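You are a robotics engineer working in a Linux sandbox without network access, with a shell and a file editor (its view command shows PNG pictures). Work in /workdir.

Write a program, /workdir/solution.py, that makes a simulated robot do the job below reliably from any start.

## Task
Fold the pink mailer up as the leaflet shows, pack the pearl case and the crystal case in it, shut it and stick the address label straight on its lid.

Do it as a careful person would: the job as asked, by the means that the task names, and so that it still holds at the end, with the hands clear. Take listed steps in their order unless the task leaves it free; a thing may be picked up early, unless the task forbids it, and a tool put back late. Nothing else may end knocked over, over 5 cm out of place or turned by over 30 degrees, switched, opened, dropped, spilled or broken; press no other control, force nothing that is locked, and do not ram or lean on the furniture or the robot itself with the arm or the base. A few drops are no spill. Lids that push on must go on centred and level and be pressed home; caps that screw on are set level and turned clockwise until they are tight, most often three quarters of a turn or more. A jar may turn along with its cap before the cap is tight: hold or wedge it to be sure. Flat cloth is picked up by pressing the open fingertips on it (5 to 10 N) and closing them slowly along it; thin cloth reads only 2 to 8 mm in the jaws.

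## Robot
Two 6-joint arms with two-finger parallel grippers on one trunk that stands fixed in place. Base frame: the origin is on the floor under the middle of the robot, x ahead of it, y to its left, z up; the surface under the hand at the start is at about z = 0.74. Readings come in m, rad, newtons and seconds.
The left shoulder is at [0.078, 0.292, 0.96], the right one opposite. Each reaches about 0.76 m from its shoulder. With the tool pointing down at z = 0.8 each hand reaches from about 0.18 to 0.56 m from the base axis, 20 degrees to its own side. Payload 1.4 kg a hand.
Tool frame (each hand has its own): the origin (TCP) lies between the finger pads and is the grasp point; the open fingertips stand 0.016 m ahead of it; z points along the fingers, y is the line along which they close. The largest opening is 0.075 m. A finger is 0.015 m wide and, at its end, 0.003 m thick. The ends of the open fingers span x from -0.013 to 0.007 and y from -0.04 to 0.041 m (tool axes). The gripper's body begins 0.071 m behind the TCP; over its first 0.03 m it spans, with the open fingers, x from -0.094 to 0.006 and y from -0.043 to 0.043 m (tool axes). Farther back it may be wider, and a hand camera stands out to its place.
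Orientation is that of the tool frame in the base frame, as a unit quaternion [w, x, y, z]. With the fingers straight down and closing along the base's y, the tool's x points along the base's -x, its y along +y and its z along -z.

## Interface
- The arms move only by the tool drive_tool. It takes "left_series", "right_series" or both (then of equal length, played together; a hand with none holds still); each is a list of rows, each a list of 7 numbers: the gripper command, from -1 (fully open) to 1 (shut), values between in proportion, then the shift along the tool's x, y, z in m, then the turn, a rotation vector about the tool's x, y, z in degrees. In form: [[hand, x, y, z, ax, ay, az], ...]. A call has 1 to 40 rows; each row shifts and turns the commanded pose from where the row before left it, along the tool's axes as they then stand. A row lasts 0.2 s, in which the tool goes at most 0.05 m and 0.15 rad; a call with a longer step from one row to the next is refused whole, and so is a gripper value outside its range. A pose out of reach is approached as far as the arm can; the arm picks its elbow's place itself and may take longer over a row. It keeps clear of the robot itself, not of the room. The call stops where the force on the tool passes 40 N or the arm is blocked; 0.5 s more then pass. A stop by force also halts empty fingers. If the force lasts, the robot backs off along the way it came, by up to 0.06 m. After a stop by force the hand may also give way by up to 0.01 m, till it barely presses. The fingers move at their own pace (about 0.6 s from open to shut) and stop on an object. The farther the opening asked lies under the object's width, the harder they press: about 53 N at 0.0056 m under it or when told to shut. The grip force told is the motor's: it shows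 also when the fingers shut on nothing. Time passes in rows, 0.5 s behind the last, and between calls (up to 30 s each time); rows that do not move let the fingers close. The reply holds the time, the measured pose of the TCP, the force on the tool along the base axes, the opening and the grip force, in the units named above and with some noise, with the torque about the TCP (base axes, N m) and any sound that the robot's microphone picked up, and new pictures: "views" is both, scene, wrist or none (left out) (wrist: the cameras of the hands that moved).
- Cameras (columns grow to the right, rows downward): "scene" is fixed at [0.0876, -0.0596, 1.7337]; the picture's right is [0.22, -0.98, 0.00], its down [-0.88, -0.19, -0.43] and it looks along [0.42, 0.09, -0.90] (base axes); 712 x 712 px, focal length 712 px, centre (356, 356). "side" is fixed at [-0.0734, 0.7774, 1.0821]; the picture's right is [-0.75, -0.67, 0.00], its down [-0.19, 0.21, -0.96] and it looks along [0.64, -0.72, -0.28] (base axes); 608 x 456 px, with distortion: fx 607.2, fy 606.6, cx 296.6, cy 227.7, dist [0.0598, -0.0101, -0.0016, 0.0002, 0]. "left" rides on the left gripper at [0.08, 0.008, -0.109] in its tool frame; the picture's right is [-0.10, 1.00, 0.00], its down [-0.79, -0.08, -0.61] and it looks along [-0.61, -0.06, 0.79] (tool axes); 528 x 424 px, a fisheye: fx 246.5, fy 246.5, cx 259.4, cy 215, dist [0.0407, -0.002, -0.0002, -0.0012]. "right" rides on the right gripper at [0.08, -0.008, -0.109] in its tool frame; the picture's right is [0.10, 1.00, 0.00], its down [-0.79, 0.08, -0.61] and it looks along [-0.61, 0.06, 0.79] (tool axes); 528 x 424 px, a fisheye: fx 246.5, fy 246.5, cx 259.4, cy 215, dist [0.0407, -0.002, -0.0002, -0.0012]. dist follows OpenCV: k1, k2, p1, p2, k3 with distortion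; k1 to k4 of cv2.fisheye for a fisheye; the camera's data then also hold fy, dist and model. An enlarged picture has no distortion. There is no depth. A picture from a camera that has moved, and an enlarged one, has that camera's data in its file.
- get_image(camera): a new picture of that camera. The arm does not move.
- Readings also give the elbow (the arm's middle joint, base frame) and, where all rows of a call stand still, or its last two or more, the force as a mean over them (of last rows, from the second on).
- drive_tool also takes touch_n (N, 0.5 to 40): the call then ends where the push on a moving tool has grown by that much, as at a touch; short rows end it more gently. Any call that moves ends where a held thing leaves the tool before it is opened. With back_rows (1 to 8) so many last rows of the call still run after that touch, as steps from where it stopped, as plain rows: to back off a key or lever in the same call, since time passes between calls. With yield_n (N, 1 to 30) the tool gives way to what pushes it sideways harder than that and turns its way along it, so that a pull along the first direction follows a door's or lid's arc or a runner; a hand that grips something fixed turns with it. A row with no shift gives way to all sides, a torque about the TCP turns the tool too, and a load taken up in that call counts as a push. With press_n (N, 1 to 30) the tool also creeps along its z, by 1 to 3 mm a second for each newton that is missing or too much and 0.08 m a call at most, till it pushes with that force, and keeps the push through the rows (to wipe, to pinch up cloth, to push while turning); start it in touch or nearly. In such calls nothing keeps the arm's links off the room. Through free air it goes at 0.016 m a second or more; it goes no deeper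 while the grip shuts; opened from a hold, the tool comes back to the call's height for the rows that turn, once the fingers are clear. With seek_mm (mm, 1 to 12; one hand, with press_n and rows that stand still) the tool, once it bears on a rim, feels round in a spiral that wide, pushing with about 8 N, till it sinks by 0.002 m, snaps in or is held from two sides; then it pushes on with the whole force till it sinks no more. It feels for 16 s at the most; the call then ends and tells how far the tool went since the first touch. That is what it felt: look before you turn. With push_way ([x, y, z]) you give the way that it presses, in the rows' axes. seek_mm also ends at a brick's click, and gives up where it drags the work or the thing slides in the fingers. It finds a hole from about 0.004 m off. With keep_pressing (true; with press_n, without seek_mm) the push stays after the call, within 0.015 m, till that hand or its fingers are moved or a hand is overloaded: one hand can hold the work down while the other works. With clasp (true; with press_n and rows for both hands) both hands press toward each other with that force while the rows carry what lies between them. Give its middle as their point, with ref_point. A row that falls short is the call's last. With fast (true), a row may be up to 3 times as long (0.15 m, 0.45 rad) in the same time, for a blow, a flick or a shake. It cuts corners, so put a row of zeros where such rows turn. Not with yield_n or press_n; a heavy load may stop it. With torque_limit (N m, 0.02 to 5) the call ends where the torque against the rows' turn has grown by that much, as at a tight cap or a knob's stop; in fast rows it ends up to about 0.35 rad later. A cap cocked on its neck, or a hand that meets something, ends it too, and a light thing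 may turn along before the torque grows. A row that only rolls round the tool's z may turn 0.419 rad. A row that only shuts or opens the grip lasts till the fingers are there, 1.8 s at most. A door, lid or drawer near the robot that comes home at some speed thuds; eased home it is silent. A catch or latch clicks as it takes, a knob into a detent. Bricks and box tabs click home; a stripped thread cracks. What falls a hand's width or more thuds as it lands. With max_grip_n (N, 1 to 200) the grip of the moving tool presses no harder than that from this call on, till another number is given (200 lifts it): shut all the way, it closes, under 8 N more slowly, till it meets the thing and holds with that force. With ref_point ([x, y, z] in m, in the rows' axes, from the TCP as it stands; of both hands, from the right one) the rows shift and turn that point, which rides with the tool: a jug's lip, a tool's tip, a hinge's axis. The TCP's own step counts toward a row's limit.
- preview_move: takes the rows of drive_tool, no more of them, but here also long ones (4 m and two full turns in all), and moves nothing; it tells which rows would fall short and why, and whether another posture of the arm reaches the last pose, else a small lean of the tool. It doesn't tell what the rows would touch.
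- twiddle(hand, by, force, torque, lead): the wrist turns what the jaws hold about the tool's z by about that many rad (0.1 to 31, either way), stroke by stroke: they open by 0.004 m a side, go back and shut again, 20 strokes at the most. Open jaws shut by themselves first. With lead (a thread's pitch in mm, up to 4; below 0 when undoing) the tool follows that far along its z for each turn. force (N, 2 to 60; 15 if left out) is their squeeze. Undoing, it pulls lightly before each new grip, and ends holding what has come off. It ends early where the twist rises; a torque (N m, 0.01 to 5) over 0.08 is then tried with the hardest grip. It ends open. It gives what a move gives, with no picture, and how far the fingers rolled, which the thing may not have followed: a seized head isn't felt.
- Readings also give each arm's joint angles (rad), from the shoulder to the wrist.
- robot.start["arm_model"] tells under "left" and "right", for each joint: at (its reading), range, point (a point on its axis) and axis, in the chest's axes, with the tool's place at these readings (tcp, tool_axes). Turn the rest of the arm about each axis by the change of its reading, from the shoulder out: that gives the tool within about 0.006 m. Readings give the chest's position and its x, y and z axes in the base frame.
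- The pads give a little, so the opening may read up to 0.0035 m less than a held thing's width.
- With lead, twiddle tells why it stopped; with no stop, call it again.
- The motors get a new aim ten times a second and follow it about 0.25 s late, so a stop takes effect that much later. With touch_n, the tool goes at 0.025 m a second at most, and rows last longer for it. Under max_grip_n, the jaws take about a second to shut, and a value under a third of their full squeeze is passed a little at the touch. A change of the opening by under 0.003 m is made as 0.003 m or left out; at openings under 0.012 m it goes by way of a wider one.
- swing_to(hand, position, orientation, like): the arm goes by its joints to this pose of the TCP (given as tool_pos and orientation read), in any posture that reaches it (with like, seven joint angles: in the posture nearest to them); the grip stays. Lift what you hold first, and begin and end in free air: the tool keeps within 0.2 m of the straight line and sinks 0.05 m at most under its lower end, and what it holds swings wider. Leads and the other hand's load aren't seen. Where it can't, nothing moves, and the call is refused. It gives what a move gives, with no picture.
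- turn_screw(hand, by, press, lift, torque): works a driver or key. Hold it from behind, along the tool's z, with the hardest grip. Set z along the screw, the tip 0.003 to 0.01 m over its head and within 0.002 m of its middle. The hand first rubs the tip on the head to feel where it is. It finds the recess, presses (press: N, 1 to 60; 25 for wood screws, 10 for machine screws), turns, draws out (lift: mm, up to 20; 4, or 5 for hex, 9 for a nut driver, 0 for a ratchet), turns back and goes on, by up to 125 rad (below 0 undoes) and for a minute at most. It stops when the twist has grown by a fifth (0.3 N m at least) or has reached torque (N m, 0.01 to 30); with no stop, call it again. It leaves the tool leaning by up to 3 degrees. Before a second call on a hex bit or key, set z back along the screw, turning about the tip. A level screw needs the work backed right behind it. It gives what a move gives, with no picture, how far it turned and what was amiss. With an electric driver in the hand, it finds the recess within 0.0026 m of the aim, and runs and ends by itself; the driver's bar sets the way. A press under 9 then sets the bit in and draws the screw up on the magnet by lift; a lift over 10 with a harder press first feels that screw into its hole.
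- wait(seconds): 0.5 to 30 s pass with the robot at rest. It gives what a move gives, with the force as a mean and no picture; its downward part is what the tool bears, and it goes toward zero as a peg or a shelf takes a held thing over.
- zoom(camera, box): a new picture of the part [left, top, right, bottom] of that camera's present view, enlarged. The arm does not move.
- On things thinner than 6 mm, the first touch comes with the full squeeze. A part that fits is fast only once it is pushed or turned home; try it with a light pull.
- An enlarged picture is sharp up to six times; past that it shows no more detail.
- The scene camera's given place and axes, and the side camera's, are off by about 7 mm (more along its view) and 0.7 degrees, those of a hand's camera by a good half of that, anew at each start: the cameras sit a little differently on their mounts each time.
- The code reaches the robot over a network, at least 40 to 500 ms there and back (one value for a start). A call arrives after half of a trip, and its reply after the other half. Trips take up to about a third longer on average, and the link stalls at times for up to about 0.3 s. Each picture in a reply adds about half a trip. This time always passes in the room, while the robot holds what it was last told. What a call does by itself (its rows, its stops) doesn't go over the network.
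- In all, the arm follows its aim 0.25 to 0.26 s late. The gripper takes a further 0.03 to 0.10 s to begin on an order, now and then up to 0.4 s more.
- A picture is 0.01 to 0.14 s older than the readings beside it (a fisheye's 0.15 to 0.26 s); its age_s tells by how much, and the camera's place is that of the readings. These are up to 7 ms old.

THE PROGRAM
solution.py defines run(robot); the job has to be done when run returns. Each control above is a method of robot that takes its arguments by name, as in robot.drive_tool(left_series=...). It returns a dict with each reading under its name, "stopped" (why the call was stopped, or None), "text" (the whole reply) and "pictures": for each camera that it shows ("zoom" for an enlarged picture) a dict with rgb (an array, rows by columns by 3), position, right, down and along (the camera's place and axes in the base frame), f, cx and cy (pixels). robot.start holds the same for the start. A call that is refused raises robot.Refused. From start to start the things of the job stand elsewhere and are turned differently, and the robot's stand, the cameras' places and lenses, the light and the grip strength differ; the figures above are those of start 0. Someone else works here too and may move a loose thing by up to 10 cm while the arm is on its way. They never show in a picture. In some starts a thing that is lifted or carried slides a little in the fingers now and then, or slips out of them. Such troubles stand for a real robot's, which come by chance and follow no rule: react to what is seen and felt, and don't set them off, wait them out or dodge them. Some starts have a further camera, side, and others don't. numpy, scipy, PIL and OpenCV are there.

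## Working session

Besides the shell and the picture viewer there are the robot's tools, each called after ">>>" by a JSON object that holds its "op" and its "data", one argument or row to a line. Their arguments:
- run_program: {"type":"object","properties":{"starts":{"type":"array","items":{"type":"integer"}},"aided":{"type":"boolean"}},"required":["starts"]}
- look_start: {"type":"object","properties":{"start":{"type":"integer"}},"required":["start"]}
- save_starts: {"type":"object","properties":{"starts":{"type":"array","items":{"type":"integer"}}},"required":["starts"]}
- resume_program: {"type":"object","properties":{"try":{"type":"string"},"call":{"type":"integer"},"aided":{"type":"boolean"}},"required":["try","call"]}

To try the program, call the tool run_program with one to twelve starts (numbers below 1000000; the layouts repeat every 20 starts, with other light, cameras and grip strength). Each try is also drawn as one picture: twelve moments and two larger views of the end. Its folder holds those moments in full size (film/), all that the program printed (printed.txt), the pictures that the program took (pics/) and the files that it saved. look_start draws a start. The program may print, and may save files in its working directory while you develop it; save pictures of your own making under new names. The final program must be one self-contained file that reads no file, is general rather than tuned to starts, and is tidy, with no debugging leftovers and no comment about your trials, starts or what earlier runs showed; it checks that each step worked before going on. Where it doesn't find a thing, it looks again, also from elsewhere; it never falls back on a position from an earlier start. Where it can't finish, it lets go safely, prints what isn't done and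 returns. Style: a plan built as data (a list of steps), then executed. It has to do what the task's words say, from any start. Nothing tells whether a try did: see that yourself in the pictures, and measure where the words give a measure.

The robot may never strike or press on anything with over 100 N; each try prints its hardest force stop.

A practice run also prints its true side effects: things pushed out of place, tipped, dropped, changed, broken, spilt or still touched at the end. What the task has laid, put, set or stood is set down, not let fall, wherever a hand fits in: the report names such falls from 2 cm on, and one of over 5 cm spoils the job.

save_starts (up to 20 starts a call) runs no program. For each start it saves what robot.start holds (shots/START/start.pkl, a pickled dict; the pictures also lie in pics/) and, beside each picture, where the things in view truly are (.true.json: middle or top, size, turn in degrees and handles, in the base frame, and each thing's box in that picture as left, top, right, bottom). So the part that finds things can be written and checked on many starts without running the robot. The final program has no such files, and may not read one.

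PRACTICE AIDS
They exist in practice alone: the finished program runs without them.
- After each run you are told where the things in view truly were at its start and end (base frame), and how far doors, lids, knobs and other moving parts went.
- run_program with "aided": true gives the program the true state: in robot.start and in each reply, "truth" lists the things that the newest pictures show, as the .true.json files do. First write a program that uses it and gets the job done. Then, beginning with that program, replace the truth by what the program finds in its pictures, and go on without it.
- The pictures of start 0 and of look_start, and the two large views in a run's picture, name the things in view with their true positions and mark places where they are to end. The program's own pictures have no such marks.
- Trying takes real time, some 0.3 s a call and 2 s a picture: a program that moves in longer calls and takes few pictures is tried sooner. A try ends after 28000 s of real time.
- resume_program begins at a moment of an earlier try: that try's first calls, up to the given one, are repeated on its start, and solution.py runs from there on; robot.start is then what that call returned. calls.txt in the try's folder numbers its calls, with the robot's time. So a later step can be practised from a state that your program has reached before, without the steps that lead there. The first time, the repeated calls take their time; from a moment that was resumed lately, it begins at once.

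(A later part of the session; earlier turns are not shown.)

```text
truly, at the end (base frame, m): pink mailer middle [0.278, -0.149, 0.741], turned -158.0 degrees; pearl case middle [0.35, 0.066, 0.748], turned -157.0 degrees; pink mailer inside top [0.279, -0.153, 0.742], turned -158.0 degrees; crystal case middle [0.565, 0.102, 0.748], turned -16.0 degrees; address label middle [0.407, -0.351, 0.908], turned 0.0 degrees; pink mailer tuck flap middle [0.366, -0.364, 0.741], turned to -0.0 degrees (shut 90.0, open 0.0); pink mailer lid middle [0.337, -0.295, 0.741], turned to -0.0 degrees (shut 90.0, open 0.0); pink mailer left lid wing middle [0.432, -0.257, 0.741], turned to 0.0 degrees (shut 90.0, open 0.0); pink mailer right lid wing middle [0.243, -0.335, 0.741], turned to 0.0 degrees (shut 90.0, open 0.0); pink mailer back wall middle [0.308, -0.223, 0.741], turned to -0.0 degrees (shut 90.0, open 0.0); leaflet middle [0.64, -0.322, 0.873], turned -130.0 degrees; pink mailer left back ear middle [0.411, -0.179, 0.741], turned to 0.0 degrees (shut 90.0, open 0.0); pink mailer left front ear middle [0.352, -0.034, 0.741], turned to -0.0 degrees (shut 90.0, open 0.0); pink mailer right back ear middle [0.204, -0.263, 0.741], turned to 0.0 degrees (shut 90.0, open 0.0); pink mailer front wall middle [0.248, -0.076, 0.741], turned to 0.0 degrees (shut 90.0, open 0.0); pink mailer left outer wall middle [0.388, -0.104, 0.741], turned to -0.0 degrees (shut 90.0, open 0.0)
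truly, parts that move: pink mailer tuck flap turns from 90 (shut) to 0 (open) degrees: -0 at the start, -0 to -0 on the way, -0 at the end; pink mailer front wall turns from 90 (shut) to 0 (open) degrees: 0 at the start, 0 to 0 on the way, 0 at the end; pink mailer lid turns from 90 (shut) to 0 (open) degrees: -0 at the start, -0 to -0 on the way, -0 at the end; pink mailer left front ear turns from 90 (shut) to 0 (open) degrees: -0 at the start, -0 to -0 on the way, -0 at the end; pink mailer right lid wing turns from 90 (shut) to 0 (open) degrees: 0 at the start, 0 to 0 on the way, 0 at the end; pink mailer left outer wall turns from 90 (shut) to 0 (open) degrees: -0 at the start, -0 to -0 on the way, -0 at the end; pink mailer left lid wing turns from 90 (shut) to 0 (open) degrees: 0 at the start, 0 to 0 on the way, 0 at the end; pink mailer back wall turns from 90 (shut) to 0 (open) degrees: -0 at the start, -0 to -0 on the way, -0 at the end

start 1062: the program ran to its end; ended at 189 s after 107 calls; force stops 0; side effects: parcel label is still touched; picture: runs/128_start1062/film.png
truly, at the start (base frame, m): pink mailer middle [0.278, -0.149, 0.741], turned -158.0 degrees; pearl case middle [0.35, 0.066, 0.748], turned -157.0 degrees; pink mailer inside top [0.279, -0.153, 0.742], turned -158.0 degrees; crystal case middle [0.565, 0.102, 0.748], turned -16.0 degrees; address label middle [0.141, -0.522, 0.815], turned -166.0 degrees; pink mailer lid middle [0.337, -0.295, 0.741], turned to -0.0 degrees (shut 90.0, open 0.0); pink mailer tuck flap middle [0.366, -0.364, 0.741], turned to -0.0 degrees (shut 90.0, open 0.0); pink mailer left lid wing middle [0.432, -0.257, 0.741], turned to 0.0 degrees (shut 90.0, open 0.0); pink mailer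 back wall middle [0.308, -0.223, 0.741], turned to -0.0 degrees (shut 90.0, open 0.0); pink mailer right lid wing middle [0.243, -0.335, 0.741], turned to 0.0 degrees (shut 90.0, open 0.0); pink mailer left back ear middle [0.411, -0.179, 0.741], turned to 0.0 degrees (shut 90.0, open 0.0); pink mailer right back ear middle [0.204, -0.263, 0.741], turned to 0.0 degrees (shut 90.0, open 0.0); pink mailer left outer wall middle [0.388, -0.104, 0.741], turned to -0.0 degrees (shut 90.0, open 0.0); leaflet middle [0.64, -0.322, 0.873], turned -130.0 degrees; pink mailer right outer wall middle [0.167, -0.194, 0.741], turned to -0.0 degrees (shut 90.0, open 0.0); pink mailer left wall top middle [0.416, -0.092, 0.741], turned to 0.0 degrees (shut 90.0, open 0.0)
truly, at the end (base frame, m): pink mailer middle [0.278, -0.149, 0.741], turned -158.0 degrees; pearl case middle [0.35, 0.066, 0.748], turned -157.0 degrees; pink mailer inside top [0.279, -0.153, 0.742], turned -158.0 degrees; crystal case middle [0.565, 0.102, 0.748], turned -16.0 degrees; address label middle [0.403, -0.351, 0.908], turned 0.0 degrees; pink mailer tuck flap middle [0.366, -0.364, 0.741], turned to -0.0 degrees (shut 90.0, open 0.0); pink mailer lid middle [0.337, -0.295, 0.741], turned to -0.0 degrees (shut 90.0, open 0.0); pink mailer left lid wing middle [0.432, -0.257, 0.741], turned to 0.0 degrees (shut 90.0, open 0.0); pink mailer right lid wing middle [0.243, -0.335, 0.741], turned to 0.0 degrees (shut 90.0, open 0.0); pink mailer back wall middle [0.308, -0.223, 0.741], turned to -0.0 degrees (shut 90.0, open 0.0); leaflet middle [0.64, -0.322, 0.873], turned -130.0 degrees; pink mailer left back ear middle [0.411, -0.179, 0.741], turned to 0.0 degrees (shut 90.0, open 0.0); pink mailer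 left front ear middle [0.352, -0.034, 0.741], turned to -0.0 degrees (shut 90.0, open 0.0); pink mailer right back ear middle [0.204, -0.263, 0.741], turned to 0.0 degrees (shut 90.0, open 0.0); pink mailer front wall middle [0.248, -0.076, 0.741], turned to 0.0 degrees (shut 90.0, open 0.0); pink mailer left outer wall middle [0.388, -0.104, 0.741], turned to -0.0 degrees (shut 90.0, open 0.0)
truly, parts that move: pink mailer lid turns from 90 (shut) to 0 (open) degrees: -0 at the start, -0 to -0 on the way, -0 at the end; pink mailer tuck flap turns from 90 (shut) to 0 (open) degrees: -0 at the start, -0 to -0 on the way, -0 at the end; pink mailer left lid wing turns from 90 (shut) to 0 (open) degrees: 0 at the start, 0 to 0 on the way, 0 at the end; pink mailer back wall turns from 90 (shut) to 0 (open) degrees: -0 at the start, -0 to -0 on the way, -0 at the end; pink mailer right lid wing turns from 90 (shut) to 0 (open) degrees: 0 at the start, 0 to 0 on the way, 0 at the end; pink mailer left back ear turns from 90 (shut) to 0 (open) degrees: 0 at the start, 0 to 0 on the way, 0 at the end; pink mailer right back ear turns from 90 (shut) to 0 (open) degrees: 0 at the start, 0 to 0 on the way, 0 at the end; pink mailer left outer wall turns from 90 (shut) to 0 (open) degrees: -0 at the start, -0 to -0 on the way, -0 at the end

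start 1082: the program ran to its end; ended at 199 s after 105 calls; force stops 0; side effects: none; picture: runs/128_start1082/film.png
truly, at the start (base frame, m): pink mailer middle [0.278, -0.149, 0.741], turned -158.0 degrees; pearl case middle [0.35, 0.066, 0.748], turned -157.0 degrees; pink mailer inside top [0.279, -0.153, 0.742], turned -158.0 degrees; crystal case middle [0.565, 0.102, 0.748], turned -16.0 degrees; address label middle [0.141, -0.522, 0.815], turned -166.0 degrees; pink mailer right lid wing middle [0.243, -0.335, 0.741], turned to 0.0 degrees (shut 90.0, open 0.0); pink mailer lid middle [0.337, -0.295, 0.741], turned to -0.0 degrees (shut 90.0, open 0.0); pink mailer tuck flap middle [0.366, -0.364, 0.741], turned to -0.0 degrees (shut 90.0, open 0.0); pink mailer front wall middle [0.248, -0.076, 0.741], turned to 0.0 degrees (shut 90.0, open 0.0); pink mailer left front ear middle [0.352, -0.034, 0.741], turned to -0.0 degrees (shut 90.0, open 0.0); pink mailer back wall middle [0.308, -0.223, 0.741], turned to -0.0 degrees (shut 90.0, open 0.0); pink mailer right back ear middle [0.204, -0.263, 0.741], turned to 0.0 degrees (shut 90.0, open 0.0); pink mailer left lid wing middle [0.432, -0.257, 0.741], turned to 0.0 degrees (shut 90.0, open 0.0); pink mailer left outer wall middle [0.388, -0.104, 0.741], turned to -0.0 degrees (shut 90.0, open 0.0); pink mailer right outer wall middle [0.167, -0.194, 0.741], turned to -0.0 degrees (shut 90.0, open 0.0); pink mailer left wall top middle [0.416, -0.092, 0.741], turned to 0.0 degrees (shut 90.0, open 0.0)
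truly, at the end (base frame, m): pink mailer middle [0.278, -0.149, 0.741], turned -158.0 degrees; pearl case middle [0.35, 0.066, 0.748], turned -157.0 degrees; pink mailer inside top [0.279, -0.153, 0.742], turned -158.0 degrees; crystal case middle [0.565, 0.102, 0.748], turned -16.0 degrees; address label middle [0.146, -0.545, 0.815], turned -167.0 degrees; pink mailer tuck flap middle [0.366, -0.364, 0.741], turned to -0.0 degrees (shut 90.0, open 0.0); pink mailer lid middle [0.337, -0.295, 0.741], turned to -0.0 degrees (shut 90.0, open 0.0); pink mailer left lid wing middle [0.432, -0.257, 0.741], turned to 0.0 degrees (shut 90.0, open 0.0); pink mailer right lid wing middle [0.243, -0.335, 0.741], turned to 0.0 degrees (shut 90.0, open 0.0); pink mailer back wall middle [0.308, -0.223, 0.741], turned to -0.0 degrees (shut 90.0, open 0.0); leaflet middle [0.64, -0.322, 0.873], turned -130.0 degrees; pink mailer left back ear middle [0.411, -0.179, 0.741], turned to 0.0 degrees (shut 90.0, open 0.0); pink mailer left front ear middle [0.352, -0.034, 0.741], turned to -0.0 degrees (shut 90.0, open 0.0); pink mailer right back ear middle [0.204, -0.263, 0.741], turned to 0.0 degrees (shut 90.0, open 0.0); pink mailer front wall middle [0.248, -0.076, 0.741], turned to 0.0 degrees (shut 90.0, open 0.0); pink mailer left outer wall middle [0.388, -0.104, 0.741], turned to -0.0 degrees (shut 90.0, open 0.0)
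truly, parts that move: pink mailer right lid wing turns from 90 (shut) to 0 (open) degrees: 0 at the start, 0 to 0 on the way, 0 at the end; pink mailer lid turns from 90 (shut) to 0 (open) degrees: -0 at the start, -0 to -0 on the way, -0 at the end; pink mailer tuck flap turns from 90 (shut) to 0 (open) degrees: -0 at the start, -0 to -0 on the way, -0 at the end; pink mailer front wall turns from 90 (shut) to 0 (open) degrees: 0 at the start, 0 to 0 on the way, 0 at the end; pink mailer left front ear turns from 90 (shut) to 0 (open) degrees: -0 at the start, -0 to -0 on the way, -0 at the end; pink mailer back wall turns from 90 (shut) to 0 (open) degrees: -0 at the start, -0 to -0 on the way, -0 at the end; pink mailer right back ear turns from 90 (shut) to 0 (open) degrees: 0 at the start, 0 to 0 on the way, 0 at the end; pink mailer left lid wing turns from 90 (shut) to 0 (open) degrees: 0 at the start, 0 to 0 on the way, 0 at the end

start 1102: the program ran to its end; ended at 176 s after 106 calls; force stops 0; side effects: parcel label is still touched; picture: runs/128_start1102/film.png
truly, at the start (base frame, m): pink mailer middle [0.278, -0.149, 0.741], turned -158.0 degrees; pearl case middle [0.35, 0.066, 0.748], turned -157.0 degrees; pink mailer inside top [0.279, -0.153, 0.742], turned -158.0 degrees; crystal case middle [0.565, 0.102, 0.748], turned -16.0 degrees; address label middle [0.141, -0.522, 0.815], turned -166.0 degrees; pink mailer lid middle [0.337, -0.295, 0.741], turned to -0.0 degrees (shut 90.0, open 0.0); pink mailer back wall middle [0.308, -0.223, 0.741], turned to -0.0 degrees (shut 90.0, open 0.0); pink mailer front wall middle [0.248, -0.076, 0.741], turned to 0.0 degrees (shut 90.0, open 0.0); pink mailer left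 front ear middle [0.352, -0.034, 0.741], turned to -0.0 degrees (shut 90.0, open 0.0); pink mailer right lid wing middle [0.243, -0.335, 0.741], turned to 0.0 degrees (shut 90.0, open 0.0); pink mailer tuck flap middle [0.366, -0.364, 0.741], turned to -0.0 degrees (shut 90.0, open 0.0); pink mailer right back ear middle [0.204, -0.263, 0.741], turned to 0.0 degrees (shut 90.0, open 0.0); pink mailer left lid wing middle [0.432, -0.257, 0.741], turned to 0.0 degrees (shut 90.0, open 0.0); pink mailer left back ear middle [0.411, -0.179, 0.741], turned to 0.0 degrees (shut 90.0, open 0.0); pink mailer left outer wall middle [0.388, -0.104, 0.741], turned to -0.0 degrees (shut 90.0, open 0.0); pink mailer left wall top middle [0.416, -0.092, 0.741], turned to 0.0 degrees (shut 90.0, open 0.0)
truly, at the end (base frame, m): pink mailer middle [0.278, -0.149, 0.741], turned -158.0 degrees; pearl case middle [0.35, 0.066, 0.748], turned -157.0 degrees; pink mailer inside top [0.279, -0.153, 0.742], turned -158.0 degrees; crystal case middle [0.565, 0.102, 0.748], turned -16.0 degrees; address label middle [0.404, -0.351, 0.907], turned 0.0 degrees; pink mailer tuck flap middle [0.366, -0.364, 0.741], turned to -0.0 degrees (shut 90.0, open 0.0); pink mailer lid middle [0.337, -0.295, 0.741], turned to -0.0 degrees (shut 90.0, open 0.0); pink mailer left lid wing middle [0.432, -0.257, 0.741], turned to 0.0 degrees (shut 90.0, open 0.0); pink mailer right lid wing middle [0.243, -0.335, 0.741], turned to 0.0 degrees (shut 90.0, open 0.0); pink mailer back wall middle [0.308, -0.223, 0.741], turned to -0.0 degrees (shut 90.0, open 0.0); leaflet middle [0.64, -0.322, 0.873], turned -130.0 degrees; pink mailer left back ear middle [0.411, -0.179, 0.741], turned to 0.0 degrees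 (shut 90.0, open 0.0); pink mailer left front ear middle [0.352, -0.034, 0.741], turned to -0.0 degrees (shut 90.0, open 0.0); pink mailer right back ear middle [0.204, -0.263, 0.741], turned to 0.0 degrees (shut 90.0, open 0.0); pink mailer front wall middle [0.248, -0.076, 0.741], turned to 0.0 degrees (shut 90.0, open 0.0); pink mailer left outer wall middle [0.388, -0.104, 0.741], turned to -0.0 degrees (shut 90.0, open 0.0)
truly, parts that move: pink mailer lid turns from 90 (shut) to 0 (open) degrees: -0 at the start, -0 to -0 on the way, -0 at the end; pink mailer back wall turns from 90 (shut) to 0 (open) degrees: -0 at the start, -0 to -0 on the way, -0 at the end; pink mailer front wall turns from 90 (shut) to 0 (open) degrees: 0 at the start, 0 to 0 on the way, 0 at the end; pink mailer left front ear turns from 90 (shut) to 0 (open) degrees: -0 at the start, -0 to -0 on the way, -0 at the end; pink mailer right lid wing turns from 90 (shut) to 0 (open) degrees: 0 at the start, 0 to 0 on the way, 0 at the end; pink mailer tuck flap turns from 90 (shut) to 0 (open) degrees: -0 at the start, -0 to -0 on the way, -0 at the end; pink mailer right back ear turns from 90 (shut) to 0 (open) degrees: 0 at the start, 0 to 0 on the way, 0 at the end; pink mailer left lid wing turns from 90 (shut) to 0 (open) degrees: 0 at the start, 0 to 0 on the way, 0 at the end

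start 1004: the program ran to its end; ended at 142 s after 104 calls; force stops 0; side effects: parcel label is still touched; picture: runs/128_start1004/film.png
truly, at the start (base frame, m): pink mailer middle [0.337, 0.062, 0.741], turned -176.0 degrees; pearl case middle [0.447, 0.237, 0.748], turned -33.0 degrees; pink mailer inside top [0.338, 0.058, 0.742], turned -176.0 degrees; crystal case middle [0.293, 0.25, 0.748], turned -67.0 degrees; address label middle [0.241, -0.32, 0.815], turned -83.0 degrees; pink mailer right back ear middle [0.232, -0.024, 0.741], turned to 0.0 degrees (shut 90.0, open 0.0); pink mailer right lid wing middle [0.247, -0.104, 0.741], turned to 0.0 degrees (shut 90.0, open 0.0); pink mailer back wall middle [0.343, -0.017, 0.741], turned to -0.0 degrees (shut 90.0, open 0.0); pink mailer lid middle [0.349, -0.095, 0.741], turned to -0.0 degrees (shut 90.0, open 0.0); pink mailer right outer wall middle [0.218, 0.054, 0.741], turned to -0.0 degrees (shut 90.0, open 0.0); pink mailer right wall top middle [0.188, 0.051, 0.741], turned to 0.0 degrees (shut 90.0, open 0.0); pink mailer tuck flap middle [0.354, -0.17, 0.741], turned to -0.0 degrees (shut 90.0, open 0.0); pink mailer right inner wall middle [0.159, 0.049, 0.741], turned to 0.0 degrees (shut 90.0, open 0.0); pink mailer front wall middle [0.332, 0.141, 0.741], turned to 0.0 degrees (shut 90.0, open 0.0); pink mailer right front ear middle [0.22, 0.132, 0.741], turned to -0.0 degrees (shut 90.0, open 0.0); pink mailer left lid wing middle [0.451, -0.089, 0.741], turned to 0.0 degrees (shut 90.0, open 0.0)
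truly, at the end (base frame, m): pink mailer middle [0.337, 0.062, 0.741], turned -176.0 degrees; pearl case middle [0.447, 0.237, 0.748], turned -33.0 degrees; pink mailer inside top [0.338, 0.058, 0.742], turned -176.0 degrees; crystal case middle [0.293, 0.25, 0.748], turned -67.0 degrees; address label middle [0.396, -0.187, 0.908], turned -180.0 degrees; pink mailer tuck flap middle [0.354, -0.17, 0.741], turned to -0.0 degrees (shut 90.0, open 0.0); pink mailer lid middle [0.349, -0.095, 0.741], turned to -0.0 degrees (shut 90.0, open 0.0); pink mailer left lid wing middle [0.451, -0.089, 0.741], turned to 0.0 degrees (shut 90.0, open 0.0); label feeder middle [0.284, -0.315, 0.777], turned -83.0 degrees; pink mailer front wall middle [0.332, 0.141, 0.741], turned to 0.0 degrees (shut 90.0, open 0.0); pink mailer right lid wing middle [0.247, -0.104, 0.741], turned to 0.0 degrees (shut 90.0, open 0.0); pink mailer back wall middle [0.343, -0.017, 0.741], turned to -0.0 degrees (shut 90.0, open 0.0); pink mailer left back ear middle [0.455, -0.007, 0.741], turned to 0.0 degrees (shut 90.0, open 0.0); pink mailer right front ear middle [0.22, 0.132, 0.741], turned to -0.0 degrees (shut 90.0, open 0.0); pink mailer left front ear middle [0.443, 0.148, 0.741], turned to -0.0 degrees (shut 90.0, open 0.0); pink mailer right back ear middle [0.232, -0.024, 0.741], turned to 0.0 degrees (shut 90.0, open 0.0)
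truly, parts that move: pink mailer right back ear turns from 90 (shut) to 0 (open) degrees: 0 at the start, 0 to 0 on the way, 0 at the end; pink mailer right lid wing turns from 90 (shut) to 0 (open) degrees: 0 at the start, 0 to 0 on the way, 0 at the end; pink mailer back wall turns from 90 (shut) to 0 (open) degrees: -0 at the start, -0 to -0 on the way, -0 at the end; pink mailer lid turns from 90 (shut) to 0 (open) degrees: -0 at the start, -0 to -0 on the way, -0 at the end; pink mailer right outer wall turns from 90 (shut) to 0 (open) degrees: -0 at the start, -0 to -0 on the way, -0 at the end; pink mailer right wall top turns from 90 (shut) to 0 (open) degrees: 0 at the start, 0 to 0 on the way, 0 at the end; pink mailer tuck flap turns from 90 (shut) to 0 (open) degrees: -0 at the start, -0 to -0 on the way, -0 at the end; pink mailer right inner wall turns from 90 (shut) to 0 (open) degrees: 0 at the start, 0 to 0 on the way, 0 at the end

start 1024: the program ran to its end; ended at 188 s after 103 calls; force stops 0; side effects: parcel label is still touched; picture: runs/128_start1024/film.png
truly, at the start (base frame, m): pink mailer middle [0.337, 0.062, 0.741], turned -176.0 degrees; pearl case middle [0.447, 0.237, 0.748], turned -33.0 degrees; pink mailer inside top [0.338, 0.058, 0.742], turned -176.0 degrees; crystal case middle [0.293, 0.25, 0.748], turned -67.0 degrees; address label middle [0.241, -0.32, 0.815], turned -83.0 degrees; pink mailer right back ear middle [0.232, -0.024, 0.741], turned to 0.0 degrees (shut 90.0, open 0.0); pink mailer right lid wing middle [0.247, -0.104, 0.741], turned to 0.0 degrees (shut 90.0, open 0.0); pink mailer back wall middle [0.343, -0.017, 0.741], turned to -0.0 degrees (shut 90.0, open 0.0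); pink mailer lid middle [0.349, -0.095, 0.741], turned to -0.0 degrees (shut 90.0, open 0.0); pink mailer right outer wall middle [0.218, 0.054, 0.741], turned to -0.0 degrees (shut 90.0, open 0.0); pink mailer right wall top middle [0.188, 0.051, 0.741], turned to 0.0 degrees (shut 90.0, open 0.0); pink mailer tuck flap middle [0.354, -0.17, 0.741], turned to -0.0 degrees (shut 90.0, open 0.0); pink mailer right inner wall middle [0.159, 0.049, 0.741], turned to 0.0 degrees (shut 90.0, open 0.0); pink mailer front wall middle [0.332, 0.141, 0.741], turned to 0.0 degrees (shut 90.0, open 0.0); pink mailer left lid wing middle [0.451, -0.089, 0.741], turned to 0.0 degrees (shut 90.0, open 0.0); pink mailer right front ear middle [0.22, 0.132, 0.741], turned to -0.0 degrees (shut 90.0, open 0.0)
truly, at the end (base frame, m): pink mailer middle [0.337, 0.062, 0.741], turned -176.0 degrees; pearl case middle [0.447, 0.237, 0.748], turned -33.0 degrees; pink mailer inside top [0.338, 0.058, 0.742], turned -176.0 degrees; crystal case middle [0.293, 0.25, 0.748], turned -67.0 degrees; address label middle [0.396, -0.188, 0.907], turned -180.0 degrees; pink mailer tuck flap middle [0.354, -0.17, 0.741], turned to -0.0 degrees (shut 90.0, open 0.0); pink mailer lid middle [0.349, -0.095, 0.741], turned to -0.0 degrees (shut 90.0, open 0.0); pink mailer left lid wing middle [0.451, -0.089, 0.741], turned to 0.0 degrees (shut 90.0, open 0.0); label feeder middle [0.284, -0.315, 0.777], turned -83.0 degrees; pink mailer front wall middle [0.332, 0.141, 0.741], turned to 0.0 degrees (shut 90.0, open 0.0); pink mailer right lid wing middle [0.247, -0.104, 0.741], turned to 0.0 degrees (shut 90.0, open 0.0); pink mailer back wall middle [0.343, -0.017, 0.741], turned to -0.0 degrees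 (shut 90.0, open 0.0); pink mailer left back ear middle [0.455, -0.007, 0.741], turned to 0.0 degrees (shut 90.0, open 0.0); pink mailer left front ear middle [0.443, 0.148, 0.741], turned to -0.0 degrees (shut 90.0, open 0.0); pink mailer right front ear middle [0.22, 0.132, 0.741], turned to -0.0 degrees (shut 90.0, open 0.0); pink mailer right back ear middle [0.232, -0.024, 0.741], turned to 0.0 degrees (shut 90.0, open 0.0)
truly, parts that move: pink mailer right back ear turns from 90 (shut) to 0 (open) degrees: 0 at the start, 0 to 0 on the way, 0 at the end; pink mailer right lid wing turns from 90 (shut) to 0 (open) degrees: 0 at the start, 0 to 0 on the way, 0 at the end; pink mailer back wall turns from 90 (shut) to 0 (open) degrees: -0 at the start, -0 to -0 on the way, -0 at the end; pink mailer lid turns from 90 (shut) to 0 (open) degrees: -0 at the start, -0 to -0 on the way, -0 at the end; pink mailer right outer wall turns from 90 (shut) to 0 (open) degrees: -0 at the start, -0 to -0 on the way, -0 at the end; pink mailer right wall top turns from 90 (shut) to 0 (open) degrees: 0 at the start, 0 to 0 on the way, 0 at the end; pink mailer tuck flap turns from 90 (shut) to 0 (open) degrees: -0 at the start, -0 to -0 on the way, -0 at the end; pink mailer right inner wall turns from 90 (shut) to 0 (open) degrees: 0 at the start, 0 to 0 on the way, 0 at the end

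start 1044: the program ran to its end; ended at 152 s after 102 calls; force stops 0; side effects: parcel label is still touched; picture: runs/128_start1044/film.png
truly, at the start (base frame, m): pink mailer middle [0.337, 0.062, 0.741], turned -176.0 degrees; pearl case middle [0.447, 0.237, 0.748], turned -33.0 degrees; pink mailer inside top [0.338, 0.058, 0.742], turned -176.0 degrees; crystal case middle [0.293, 0.25, 0.748], turned -67.0 degrees; address label middle [0.241, -0.32, 0.815], turned -83.0 degrees; pink mailer lid middle [0.349, -0.095, 0.741], turned to -0.0 degrees (shut 90.0, open 0.0); pink mailer right lid wing middle [0.247, -0.104, 0.741], turned to 0.0 degrees (shut 90.0, open 0.0); pink mailer tuck flap middle [0.354, -0.169, 0.741], turned to -0.0 degrees (shut 90.0, open 0.0); pink mailer back wall middle [0.343, -0.017, 0.741], turned to -0.0 degrees (shut 90.0, open 0.0); pink mailer right back ear middle [0.232, -0.024, 0.741], turned to 0.0 degrees (shut 90.0, open 0.0); pink mailer left lid wing middle [0.451, -0.089, 0.741], turned to 0.0 degrees (shut 90.0, open 0.0); pink mailer left back ear middle [0.455, -0.007, 0.741], turned to 0.0 degrees (shut 90.0, open 0.0); pink mailer right outer wall middle [0.218, 0.054, 0.741], turned to -0.0 degrees (shut 90.0, open 0.0); label feeder middle [0.284, -0.315, 0.777], turned -83.0 degrees; pink mailer right wall top middle [0.188, 0.051, 0.741], turned to 0.0 degrees (shut 90.0, open 0.0); pink mailer left outer wall middle [0.457, 0.071, 0.741], turned to -0.0 degrees (shut 90.0, open 0.0)
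truly, at the end (base frame, m): pink mailer middle [0.337, 0.062, 0.741], turned -176.0 degrees; pearl case middle [0.447, 0.237, 0.748], turned -33.0 degrees; pink mailer inside top [0.338, 0.058, 0.742], turned -176.0 degrees; crystal case middle [0.293, 0.25, 0.748], turned -67.0 degrees; address label middle [0.395, -0.188, 0.908], turned 180.0 degrees; pink mailer tuck flap middle [0.354, -0.169, 0.741], turned to -0.0 degrees (shut 90.0, open 0.0); pink mailer lid middle [0.349, -0.095, 0.741], turned to -0.0 degrees (shut 90.0, open 0.0); pink mailer left lid wing middle [0.451, -0.089, 0.741], turned to 0.0 degrees (shut 90.0, open 0.0); label feeder middle [0.284, -0.315, 0.777], turned -83.0 degrees; pink mailer front wall middle [0.332, 0.141, 0.741], turned to 0.0 degrees (shut 90.0, open 0.0); pink mailer right lid wing middle [0.247, -0.104, 0.741], turned to 0.0 degrees (shut 90.0, open 0.0); pink mailer back wall middle [0.343, -0.017, 0.741], turned to -0.0 degrees (shut 90.0, open 0.0); pink mailer left back ear middle [0.455, -0.007, 0.741], turned to 0.0 degrees (shut 90.0, open 0.0); pink mailer right front ear middle [0.22, 0.132, 0.741], turned to -0.0 degrees (shut 90.0, open 0.0); pink mailer left front ear middle [0.443, 0.148, 0.741], turned to -0.0 degrees (shut 90.0, open 0.0); pink mailer right back ear middle [0.232, -0.024, 0.741], turned to 0.0 degrees (shut 90.0, open 0.0)
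truly, parts that move: pink mailer lid turns from 90 (shut) to 0 (open) degrees: -0 at the start, -0 to -0 on the way, -0 at the end; pink mailer right lid wing turns from 90 (shut) to 0 (open) degrees: 0 at the start, 0 to 0 on the way, 0 at the end; pink mailer tuck flap turns from 90 (shut) to 0 (open) degrees: -0 at the start, -0 to -0 on the way, -0 at the end; pink mailer back wall turns from 90 (shut) to 0 (open) degrees: -0 at the start, -0 to -0 on the way, -0 at the end; pink mailer right back ear turns from 90 (shut) to 0 (open) degrees: 0 at the start, 0 to 0 on the way, 0 at the end; pink mailer left lid wing turns from 90 (shut) to 0 (open) degrees: 0 at the start, 0 to 0 on the way, 0 at the end; pink mailer left back ear turns from 90 (shut) to 0 (open) degrees: 0 at the start, 0 to 0 on the way, 0 at the end; pink mailer right outer wall turns from 90 (shut) to 0 (open) degrees: -0 at the start, -0 to -0 on the way, -0 at the end
```

```bash
cd /workdir/runs; awk '/=== step 12/{f=1} f' 128_start100/log.txt | cut -c1-170 | head -48; for s in 102 1002 1082 1022 1042; do echo == $s; sed -n '/pinch/,$p' 128_start$s/log.txt | grep -v "END OK" | cut -c1-150; done
```

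```text
[371] === step 12 lift the back wall cpu 59 mb 430
[373]   gL 0.6,-0.5,0.0 q0.66
[374]     . l L -42,-51,26 e -0,2,1 F 0.5,0.5,0.3 g32  | box -1,1,1 0 t0 
[375]     . l L -42,-50,26 e -0,2,1 F 0.1,0.2,-1.2 g2  | box -1,2,1 0 t0 f=89
[376]     . l L -43,-51,25 e -1,2,0 F -1.9,-0.7,9.6 g2  | box -1,2,1 0 t0 
[379]   look 352,-3,-90 d1,-0,-0 e-1,-1,-0.4 q0.90 lbe=97/93
[381]   gR 1.1,0.3,0.0 q0.86
[385]     . r L -43,-51,25 e -1,2,0 F -0.7,-2.1,8.8 g2 | R 88,78,22 e -1,0,0 F 0.0,-0.2,0.1 g26  | box -1,1,1 0 t0 
[386]     . r L -43,-51,25 e -1,2,0 F -1.2,-0.9,9.2 g2 | R 87,80,24 e -2,2,2 F 0.3,-1.4,-0.8 g2  | box -1,1,1 0 t0 rbe=90
[387]     . r L -42,-51,25 e -0,2,0 F -0.0,0.7,9.9 g2 | R 88,44,33 e -2,1,-0 F 0.3,-2.9,7.1 g2  | box -1,2,1 0 t0 b=66
[389]     . r L -42,-51,25 e 0,2,0 F -0.9,-0.6,7.7 g2 | R 87,65,34 e -2,3,1 F 0.8,-1.6,2.1 g2  | box -1,2,1 0 t0 b=35
[390]     . r L -42,-51,25 e 0,2,0 F -0.3,-0.0,8.0 g2 | R 87,64,93 e -2,3,0 F -0.4,0.5,0.0 g20  | box -1,2,1 0 t0 b=33
[394]   look 353,-2,-90 d1,0,1 e-1,-0,0.2 q0.87 b=33
[394] === step 13 lock the left side wall cpu 61 mb 430
[396]   gR 0.6,-0.5,0.0 q0.85
[399]     . r L -42,-52,25 e 0,2,0 F -0.4,-0.2,8.4 g2 | R 89,63,33 e -0,0,0 F -0.3,0.5,-0.9 g26  | box -0,1,1 -0 t0 
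[400]     . r L -42,-52,25 e 0,2,0 F 0.1,-0.0,8.2 g2 | R 89,62,33 e -1,-0,0 F -0.6,-0.8,0.2 g2  | box -0,1,1 -0 t0 
[401]     . r L -42,-52,25 e 1,2,0 F 0.3,-0.6,9.4 g2 | R 89,30,24 e -0,-1,-2 F -0.1,0.9,1.6 g2  | box 1,1,1 -0 t0 b=90
[402]     . r L -42,-52,25 e 1,2,0 F -0.1,-0.1,8.2 g2 | R 89,28,23 e -0,-3,-3 F -0.4,2.3,5.2 g2  | box 1,1,1 -0 t0 
[403]     . l L -39,-52,94 e 3,-0,-1 F -0.3,0.0,-0.6 g24 | R 89,28,23 e -0,-3,-3 F 0.8,0.4,5.8 g2 apart 18 | box 1,1,1 -0 t0 f=87
[405]     . r R 101,31,23 e 2,-3,-3 F 1.4,-1.8,7.2 g2  | box 1,-0,1 -1 t0 rbe=62
[406]     . r R 102,31,23 e 3,-3,-3 F 0.4,-1.8,6.3 g2  | box 1,-0,1 -1 t0 
[409]   look 351,-4,-91 d-2,-2,-1 e-2,-1,-0.1 q0.73 b=90 rbe=61
[411]   gL -0.9,-0.5,0.0 q0.32
[411]   TROUBLE the mailer is not where it was
[416]   look 351,-4,-91 d-0,-0,0 e-2,-1,-0.0 q0.73 b=90 lo=1 lt=-1 li=19 ri=17/22
[417]     . r R 100,30,23 e 1,-3,-3 F -1.0,0.4,3.5 g2  | box -0,2,1 -2 t0 
[418]     . r R 102,29,23 e 3,-4,-3 F 0.1,1.3,3.4 g2  | box 1,1,1 -2 t0 rbe=60
[421]   look 350,-6,-94 d-1,-1,-3 e-2,-1,-0.6 q0.73 b=90 rbe=60
[423]   gL -0.5,0.1,0.0 q0.24
[423]   TROUBLE the mailer is not where it was
[428]   look 350,-6,-94 d-0,-0,-0 e-2,-1,-0.6 q0.73 b=90 lo=2 lt=-2 li=19
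[429]     . r R 101,31,23 e 3,-3,-3 F -1.8,0.5,4.4 g2  | box 0,1,1 -1 t0 
[430]     . r R 101,30,23 e 2,-4,-3 F 1.9,-2.6,9.0 g2  | box 0,1,1 -1 t0 
[433]   look 349,-7,-95 d-1,-2,-2 e-2,-1,-0.3 q0.72 b=90 rbe=62
[435]   gL -0.2,-0.3,0.0 q0.22
[435]   TROUBLE the mailer is not where it was
[440]   look 349,-7,-95 d-0,-0,0 e-2,-1,-0.3 q0.73 b=90 lo=1 lt=-2 li=19
[441]     . r R 102,30,24 e 3,-3,-2 F -1.7,2.2,2.0 g2  | box 1,2,1 -3 t0 
[442]     . r R 103,30,23 e 4,-3,-3 F 0.3,0.0,5.1 g2  | box 1,2,1 -3 t0 
[445]   look 349,-9,-98 d0,-2,-3 e-2,-1,-0.1 q0.72 b=90 rbe=61
[447]   gL -0.3,-0.0,0.0 q0.25
[447]   TROUBLE the mailer is not where it was
[452]   look 349,-9,-98 d-0,0,0 e-2,-1,-0.0 q0.71 b=90 lo=1 lt=-1 li=19
[453]     . r R 101,30,23 e 2,-3,-3 F -1.0,0.4,4.2 g2  | box 0,2,1 -2 t0 
[454]     . r R 103,29,23 e 4,-4,-3 F -1.1,0.8,4.6 g2  | box 0,1,1 -3 t0 
[457]   look 348,-10,-101 d-1,-2,-3 e-2,-1,-0.1 q0.75 b=90 rbe=60
[459]   gL -1.1,0.1,0.0 q0.23
== 102
[86]   pinch Pinch(hand='right', side=-1, tilt=9, roll=0) 0.005
[90]   gR 3.2,6.3,0.0 q0.86
[93]    label  [ 0.7  5.2 75. ] -166.0 0 tips [  0.3 -41.6  66.2] [-0.  32.3 77.9] e [0.1 0.3 0.4] F [ 0.7 -0.7  0.4]
[95]    label  [ 0.7  5.2 75. ] -166.0 0 tips [  1. -39.  66.] [ 0.8 34.9 77.6] e [ 0.9 -0.5  0.2] F [ 0.1 -0.7  0.3]
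[97]    label  [ 0.9 14.4 88. ] -166.0 0 tips [  2.4 -17.7  86.8] [ 2.  56.2 98.2] e [ 2.2 -1.1  0.9] F [-0.7 -1.4 -0.2]
[99]    label  [ 0.9 10.3 94. ] -166.0 23 tips [  1.2 -18.   87. ] [  1.2 -17.7  87.1] e [1.2 0.9 1.3] F [0.2 1.6 0.1]
[101]    label  [  2.4   7.8 152. ] -166.0 82 tips [  1.6   1.9 166.5] [  1.6   2.2 166.5] e [1.6 0.8 0.7] F [ 0.4  0.6 -0.7]
[105]    label END [-292.1  -97.9  178. ] 0.0 90 tips [-291.3  -97.5  191.2] [-291.4  -97.8  191.2] e [1.  1.2 1.2] F [-0.1  0.5  0.2]
== 1002
[86]   pinch Pinch(hand='right', side=-1, tilt=9, roll=0) 0.005
[90]   gR 2.6,8.2,0.0 q0.86
[94]    label  [-0.7  6.4 75. ] -166.0 0 tips [ -0.3 -41.9  65.7] [-0.4 32.  77.4] e [-0.4  0.  -0.1] F [-0.1 -1.1  0.2]
[96]    label  [-0.7  6.4 75. ] -166.0 0 tips [ -0.7 -39.6  65.7] [-0.9 34.3 77.2] e [-0.8 -1.1 -0.2] F [-0.3 -0.1  0.2]
[98]    label  [-0.3 16.6 89. ] -166.0 0 tips [ -0.  -17.1  85.7] [-0.2 56.8 97.3] e [-0.1 -0.5 -0.1] F [-0.  -0.1  1. ]
[100]    label  [-1.8 39.7 75. ] -170.0 0 tips [  0.5 -18.3  85.6] [  0.5 -18.3  85.6] e [ 0.5  0.4 -0.1] F [-1.3 -0.3  0.4]
[102]    label  [-1.8 39.7 75. ] -170.0 0 tips [ -0.4   1.5 165.2] [ -0.4   1.5 165.2] e [-0.4  0.2 -0.6] F [ 0.1 -0.1 -0.7]
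[106]    label END [-1.8 39.7 75. ] -170.0 0 tips [-292.2  -97.3  191.3] [-292.2  -97.3  191.3] e [1.1 1.3 1.3] F [0.  0.2 0.4]
== 1082
[86]   pinch Pinch(hand='right', side=-1, tilt=9, roll=0) 0.005
[90]   gR 2.6,7.2,0.0 q0.86
[93]    label  [-0.1  5.5 75. ] -166.0 0 tips [  0.1 -41.8  65.6] [ 0.1 32.3 77.3] e [ 0.1  0.3 -0.2] F [ 0.5 -0.7 -1.2]
[95]    label  [-0.1  5.5 75. ] -166.0 0 tips [ -0.4 -39.5  65.5] [-0.8 34.6 77.1] e [-0.6 -0.9 -0.3] F [ 1.  -0.1  0.6]
[97]    label  [ 0.3 11.6 87. ] -166.0 0 tips [ -0.5 -24.1  84.6] [-1.2 50.3 94.3] e [-0.9 -7.2 -2.2] F [-0.3 -1.8  2.7]
[99]    label  [ 0.1 29.  75. ] -167.0 0 tips [  0.1 -17.6  86.3] [  0.1 -17.6  86.3] e [0.1 1.1 0.5] F [-0.5  0.6  0. ]
[101]    label  [ 0.1 29.  75. ] -167.0 0 tips [  1.6   2.3 165.7] [  1.6   2.3 165.7] e [ 1.6  1.  -0.1] F [-0.4 -1.  -1. ]
[105]    label END [ 0.1 29.  75. ] -167.0 0 tips [-289.3 -104.5  191.3] [-289.3 -104.5  191.3] e [1.4 0.6 1.3] F [ 0.8 -0.4 -1. ]
== 1022
[88]   pinch Pinch(hand='right', side=-1, tilt=9, roll=0) 0.005
[92]   gR 0.6,7.3,0.0 q0.85
[94]    label  [-0.3  5.6 75. ] -166.0 0 tips [ -0.  -42.5  65.7] [ 0.2 31.6 77.2] e [ 0.1 -0.4 -0.2] F [-0.3 -0.3 -0.2]
[96]    label  [-0.3  5.6 75. ] -166.0 0 tips [  0.3 -38.7  65.3] [ 0.5 35.5 76.8] e [ 0.4 -0.1 -0.6] F [ 0.3 -1.7  0.3]
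[98]    label  [ 0.1 15.8 88. ] -166.0 0 tips [  1.7 -17.7  85.1] [ 1.4 56.4 96.5] e [ 1.5 -1.  -0.9] F [ 0.6  0.7 -0.3]
[100]    label  [-0.9 16.  88. ] -166.0 0 tips [  0.3 -15.8  86.3] [  0.3 -15.5  86.3] e [0.3 3.  0.5] F [-2.6  1.1 -0.1]
[102]    label  [ -0.4   9.7 140. ] -166.0 82 tips [  0.8   0.9 164.7] [  0.8   1.2 164.7] e [ 0.8 -0.3 -1.1] F [0.  0.1 0. ]
[106]    label END [-296.3 -100.   167. ] 0.0 90 tips [-292.4 -101.2  190.7] [-292.5 -101.5  190.7] e [-0.  -0.4  0.7] F [ 0.9 -1.4 -1.1]
== 1042
[86]   pinch Pinch(hand='right', side=-1, tilt=9, roll=0) 0.004593846964908681
[90]   gR 2.0,9.4,0.0 q0.86
[94]    label  [-0.7  6.8 75. ] -166.0 0 tips [  0.2 -41.8  64.8] [ 0.1 32.2 76.5] e [ 0.1  0.2 -1. ] F [ 0.1 -0.7  0. ]
[96]    label  [-0.7  6.8 75. ] -166.0 0 tips [  0.2 -38.8  65.9] [-0.  35.2 77.6] e [ 0.1 -0.3  0.1] F [ 0.6 -0.8 -0.2]
[98]    label  [-0.6 16.  88. ] -166.0 0 tips [  0.2 -17.6  86.6] [ 0.1 56.4 98.1] e [ 0.2 -0.9  0.7] F [-0.4 -0.9  0.8]
[100]    label  [-0.1 18.  88. ] -167.0 0 tips [ -1.  -15.3  87.3] [ -1.  -14.9  87.4] e [-1.   3.6  1.6] F [-0.8  1.6  1.5]
[102]    label  [  0.2  10.7 141. ] -167.0 82 tips [ -1.1   0.3 166.6] [ -1.1   0.7 166.7] e [-1.1 -0.8  0.9] F [-0.4 -0.9 -0.3]
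[106]    label END [-298.4  -99.7  168. ] 0.0 90 tips [-292.8  -99.9  192.2] [-292.9 -100.3  192.2] e [-1.   2.1  2.2] F [ 0.5 -0.5 -0.7]
```

```bash
cd /workdir/dev; cp snaps/k/m_moves.py m_moves.py; grep -h "   label [0-9]" ../runs/111_*/log.txt | cut -c1-150; cat looks.py | head -40; cat vl.py | head -40; grep -n "^class Colours" -A48 c_flat.py f_see.py a_core.py | cut -d- -f3- | head -70; grep -n "^def borne_out" -B62 -A14 f_see.py | cut -c1-190
```

```text
[86]    label 40 [ 1.9  3.9 86. ] -83.0 0 tips [ 0.8 44.8 95.1] [  0.6 -29.2  83.8] e [0.7 0.1 0.6] dist 5.3 F [ 1.3032 -0.0405  0.3   ]
[88]    label 50 [ 2.   4.9 87. ] -83.0 0 tips [ 0.7 47.3 97.9] [  0.5 -26.8  86.6] e [0.6 0.2 0.2] dist 7.6 F [-0.5509 -0.4433  0.2   ]
[90]    label 57 [ 2.1  5.9 88. ] -83.0 0 tips [ 1.3 50.  99.9] [  1.1 -24.   88.6] e [1.2 0.4 0.2] dist 9.5 F [-0.3761  0.2419 -0.4   ]
[92]    label 64 [ 2.3  7.9 88. ] -83.0 0 tips [  1.   52.7 101.3] [  1.  -21.4  90.1] e [1.  0.2 0.1] dist 11.0 F [-0.5161 -1.0505  0.8   ]
[94]    label 71 [ 2.4  8.9 89. ] -83.0 0 tips [  2.   55.9 102.7] [  1.7 -18.2  91.5] e [1.8 0.4 0.2] dist 12.9 F [-0.1102 -0.0887 -0.2   ]
[96]    label 78 [ 1.6 11.  89. ] -83.0 0 tips [  0.7  59.2 103.7] [  0.6 -14.9  92.5] e [0.6 0.5 0.3] dist 14.4 F [ 0.0133 -0.8061  0.2   ]
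[98]    label 85 [ 1.8 12.  89. ] -83.0 0 tips [  0.2  61.6 103.8] [  0.  -12.5  92.7] e [ 0.1 -0.3  0. ] dist 15.7 F [0.2419 0.3761 0.1   ]
[100]    label 92 [ 1.8 12.  88. ] -83.0 0 tips [  0.3  64.9 103.7] [-0.1 -9.2 92.8] e [ 0.1 -0.2 -0. ] dist 19.0 F [-0.0621 -1.502  -0.2   ]
def load(run):
    d=glob.glob(f'/workdir/runs/{run}*')[0]; f=open(d+'/looks.pkl','rb'); out=[]
    while True:
        try: r=pickle.load(f)
        except EOFError: return out
        r['dir']=d; out.append(r)
def views_of(r):
    vs=[]
    for m in r['views']:
        v=make(View,m); v.doubt=0.002 if v.model=='fisheye' else 0.0005; v.rgb=cv2.imread(picfile(r['dir'],m['call']))[...,::-1].copy(); vs.append(v)
    return vs
def tile(ims,cols,size=None,name='m'):
    if size: ims=[cv2.resize(i,None,fx=size/i.shape[1],fy=size/i.shape[1],interpolation=cv2.INTER_AREA) for i in ims]
    W=max(i.shape[1] for i in ims); rows=[]
    for k in range(0,len(ims),cols):
        r=ims[k:k+cols]; R=np.zeros((max(i.shape[0] for i in r),W*cols,3),np.uint8)
        for j,i in enumerate(r): R[:i.shape[0],j*W:j*W+i.shape[1]]=i
        rows.append(R)
    cv2.imwrite(f'/workdir/view/{name}.png',np.vstack(rows)[...,::-1])
_PF={}
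def picfile(d,call):
    if d not in _PF:
        calls=[int(l.split()[0]) for l in open(d+'/calls.txt') if l.split()[-1] in('get_image','zoom')]
        fs=sorted((f for f in glob.glob(d+'/pics/*.png') if not os.path.basename(f).startswith('000')),key=lambda f:int(os.path.basename(f).split('_')[0]))
        _PF[d]=dict(zip(calls[::-1],fs[::-1]))
    return _PF[d][call]
def draw(vs,edges,kind=OF_CARD):
    ims=[]
    for v,e in zip(vs,edges):
        im=v.rgb.copy()
        if len(e.part):
            p=v.project(e.points); m,_=steps_across(v,e,np.linspace(-1,1,3)*0.0008*v.scale(e.points),kind)
            for q,g in zip(p,m.max(1)): cv2.circle(im,tuple(((q-0.5)*4).astype(int).tolist()),4,(0,255,0) if g>1.2 else (0,0,255),-1,cv2.LINE_AA,2)
        ims.append(im)
    return ims
"""vl.py RUN CALL [RUN CALL ..]: draw the look that ends at/after this call (fit as found)"""
exec(open('/workdir/dev/off.py').read()); exec(open('/workdir/dev/looks.py').read())
a=sys.argv[1:]; ims=[]
for run,call in zip(a[::2],a[1::2]):
    r=[r for r in load(run) if r['kind']=='look' and max(m['call'] for m in r['views'])>=int(call)-1][0]
    vs=views_of(r); bent=r['bent']
    p,A,q=find_card(vs,r['pose'],r['angles'],bent)
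    print(run,[v.name for v in vs],p,round(q,2),fa(A),'| truth',fa(r['tangles']))
    ims+=draw(vs,card_edges(vs,np.r_[p,[A[n] for n in CREASES]]))
tile(ims,4,470)
f_see.py:8:class Colours:
    """What each pixel of a view looks like, with the camera's colour cast taken out."""

    def __init__(self, rgb):
        red, green, blue = np.moveaxis(cv2.GaussianBlur(rgb.astype(np.float32), (0, 0), 0.8), -1, 0)
        self.light = (red + green + blue) / 3
        tint = np.stack([red - green, green - blue], -1) / (3 * self.light + 15)[..., None]
        table = (np.abs(tint - WOOD) < 0.04).all(-1) & (self.light > 40)
        if table.mean() > 0.02:
            tint -= np.median(tint[table], 0) - WOOD
        self.red, self.yellow = tint[..., 0], tint[..., 1]
        self.wood = ramp(self.red, 0.05, 0.08) * ramp(self.yellow, 0.035, 0.065) * ramp(self.light, 15, 35)
        self.pink = ramp(self.red, 0.045, 0.075) * (1 - ramp(self.yellow, 0.025, 0.06)) * ramp(self.light, 18, 35)
        self.ground = np.minimum(self.wood + self.pink, 1)
        self.anything = np.ones_like(self.ground)
        self.usual = np.median(self.light[table]) if table.any() else 100.0
        self.look = np.stack([np.log(self.light + 12), 4 * self.red, 6 * self.yellow], -1)

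    @cached_property
    def white(self):
        return ramp(self.light / self.usual, 1.15, 1.4) * (1 - ramp(np.hypot(self.red, self.yellow), 0.04, 0.07))

    @cached_property
    def dark(self):
        return (1 - ramp(self.light / self.usual, 0.9, 1.2)) * (1 - ramp(np.hypot(self.red, self.yellow), 0.05, 0.08))

    @cached_property
    def blue(self):
        return ramp(-self.yellow, 0.04, 0.09) * (1 - ramp(self.red, 0.0, 0.04))

    @cached_property
    def green(self):
        return ramp(-self.red, 0.04, 0.1) * ramp(self.yellow, -0.01, 0.03)


def ramp(values, low, high):
    return np.clip((values - low) / (high - low), 0, 1).astype(np.float32)


# ---------------------------------------------------------------- fitting models to edges

Edges = namedtuple('Edges', 'points along inward part')
OF_CARD, OF_BLOCK, OF_LABEL = ('pink', 'anything'), ('anything', 'ground'), ('white', 'anything')   # what lies inside and outside an edge


def border(outline, step, margin=1.5):
    """Points along a flat polygon's sides, with the directions along them and into it."""
    outline = np.array(outline, float)
    hand = np.sign(cv2.contourArea(outline.astype(np.float32), True))
263-    state = np.r_[pose, [angles[name] for name in CREASES]]
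264-    changed = np.isin(CREASES, list(bent))
265-    doubtful = CARRIED[:, changed].any(1)
266-
267-    def settle(state, reaches, panels=None):
268-        loose = changed | (np.abs(state[3:]) > 4)
269-        spread, expected = np.r_[doubt, doubt, 500 * doubt, np.where(changed, 8, np.where(loose, 4, 0.7))], state * np.r_[1, 1, 1, loose]
270-        for reach in reaches:
271-            state = refine(views, card_edges(views, state, panels), card_motions(state), spread, state, expected, reach)
272-        return state
273-
274-    def start_from(pose):
275-        trial = np.r_[pose, state[3:]]
276-        trial[:3] += vote(views, card_edges(views, trial, ~doubtful), card_motions(trial), NUDGES)
277-        return settle(trial, (0.003, 0.002), ~doubtful)
278-
279-    state = max([start_from(pose), start_from(place_card(views, state, doubtful))],
280-                key=lambda trial: (support(views, card_edges(views, trial, ~doubtful)) - 0.3).sum())
281-    for k in range(len(CREASES)):
282-        shares = support(views, card_edges(views, state, np.arange(len(PANELS)) == k + 1))
283-        if changed[k] or len(shares) > 15 and shares.mean() < 0.5:
284-            state[3 + k] = search_crease(views, state, k, changed[k])
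285-    state = settle(state, (0.003, 0.002, 0.0012, 0.0012))
286-    shares = support(views, card_edges(views, state))
287-    return state[:3], dict(zip(CREASES, state[3:])), shares.sum() / (len(shares) + 40)
288-
289-
290-# ---------------------------------------------------------------- the cases and the label in pictures
291-
292-CASES = {'pearl case': (0.070, 0.042, 0.016), 'crystal case': (0.056, 0.046, 0.016)}
293-HUES = {'pearl case': 'blue', 'crystal case': 'green'}
294-LABEL = (0.06, 0.08)
295-FEEDER = (0.12, 0.118, 0.075)
296-FEEDER_BEHIND = 0.0428      # from the label's middle to the feeder's, along the label's y
297-LABEL_RIM = border(np.array([(-500, -500), (500, -500), (500, 500), (-500, 500)]) * LABEL, 3.0)
298-
299-
300-def block_edges(views, pose, size, foot=0.0):
301-    """For each view, the outline of an upright block against what is behind it."""
302-    (origin, axes), half, edges = placed(pose), np.array(size) / 2, []
303-    middle = origin + (foot + half[2]) * UP
304-    for view in views:
305-        eye, rows = (view.position - middle) @ axes, []
306-        for (along, a, b), i, j in product(permutations(range(3)), (-1, 1), (-1, 1)):
307-            if i * eye[a] > half[a] and j * eye[b] <= half[b]:
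308-                ways = axes.T[[along, a, b]]
309-                rows += [(middle + [t, i * half[a], j * half[b]] @ ways, ways[0], -j * ways[2], 0)
310-                         for t in np.arange(0.004 - half[along], half[along] - 0.003, 0.003)]
311-        edges.append(Edges(*map(np.array, zip(*rows))))
312-    return edges
313-
314-
315-def label_edges(views, pose, height):
316-    points, along, inward = LABEL_RIM
317-    axes = placed(pose)[1]
318-    return [Edges(in_room(pose, points / 1000 + height * UP), along @ axes.T, inward @ axes.T, np.zeros(len(points), int))] * len(views)
319-
320-
321-def feeder_pose(label):
322-    return label + FEEDER_BEHIND * heading(label[2] + 90)
323-
324-
325:def borne_out(views, edges, kind, slack=0.0008):
326-    shares = support(views, edges, kind, slack)
327-    return shares.sum() / (len(shares) + 15)
328-
329-
330-def fit_outline(views, outline, kind, pose):
331-    """The pose near the given one at which `outline(pose)` fits the views, and the share of it that they bear out."""
332-    def motions(edges):
333-        return sliding(edges.points, pose)
334-
335-    pose = pose + vote(views, outline(pose), motions, NUDGES * [1, 1, 2.5], kind)
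336-    for reach in (0.003, 0.002, 0.001):
337-        pose = refine(views, outline(pose), motions, np.array([0.01, 0.01, 8]), pose, pose, reach, kind)
338-    return pose, borne_out(views, outline(pose), kind)
339-
```

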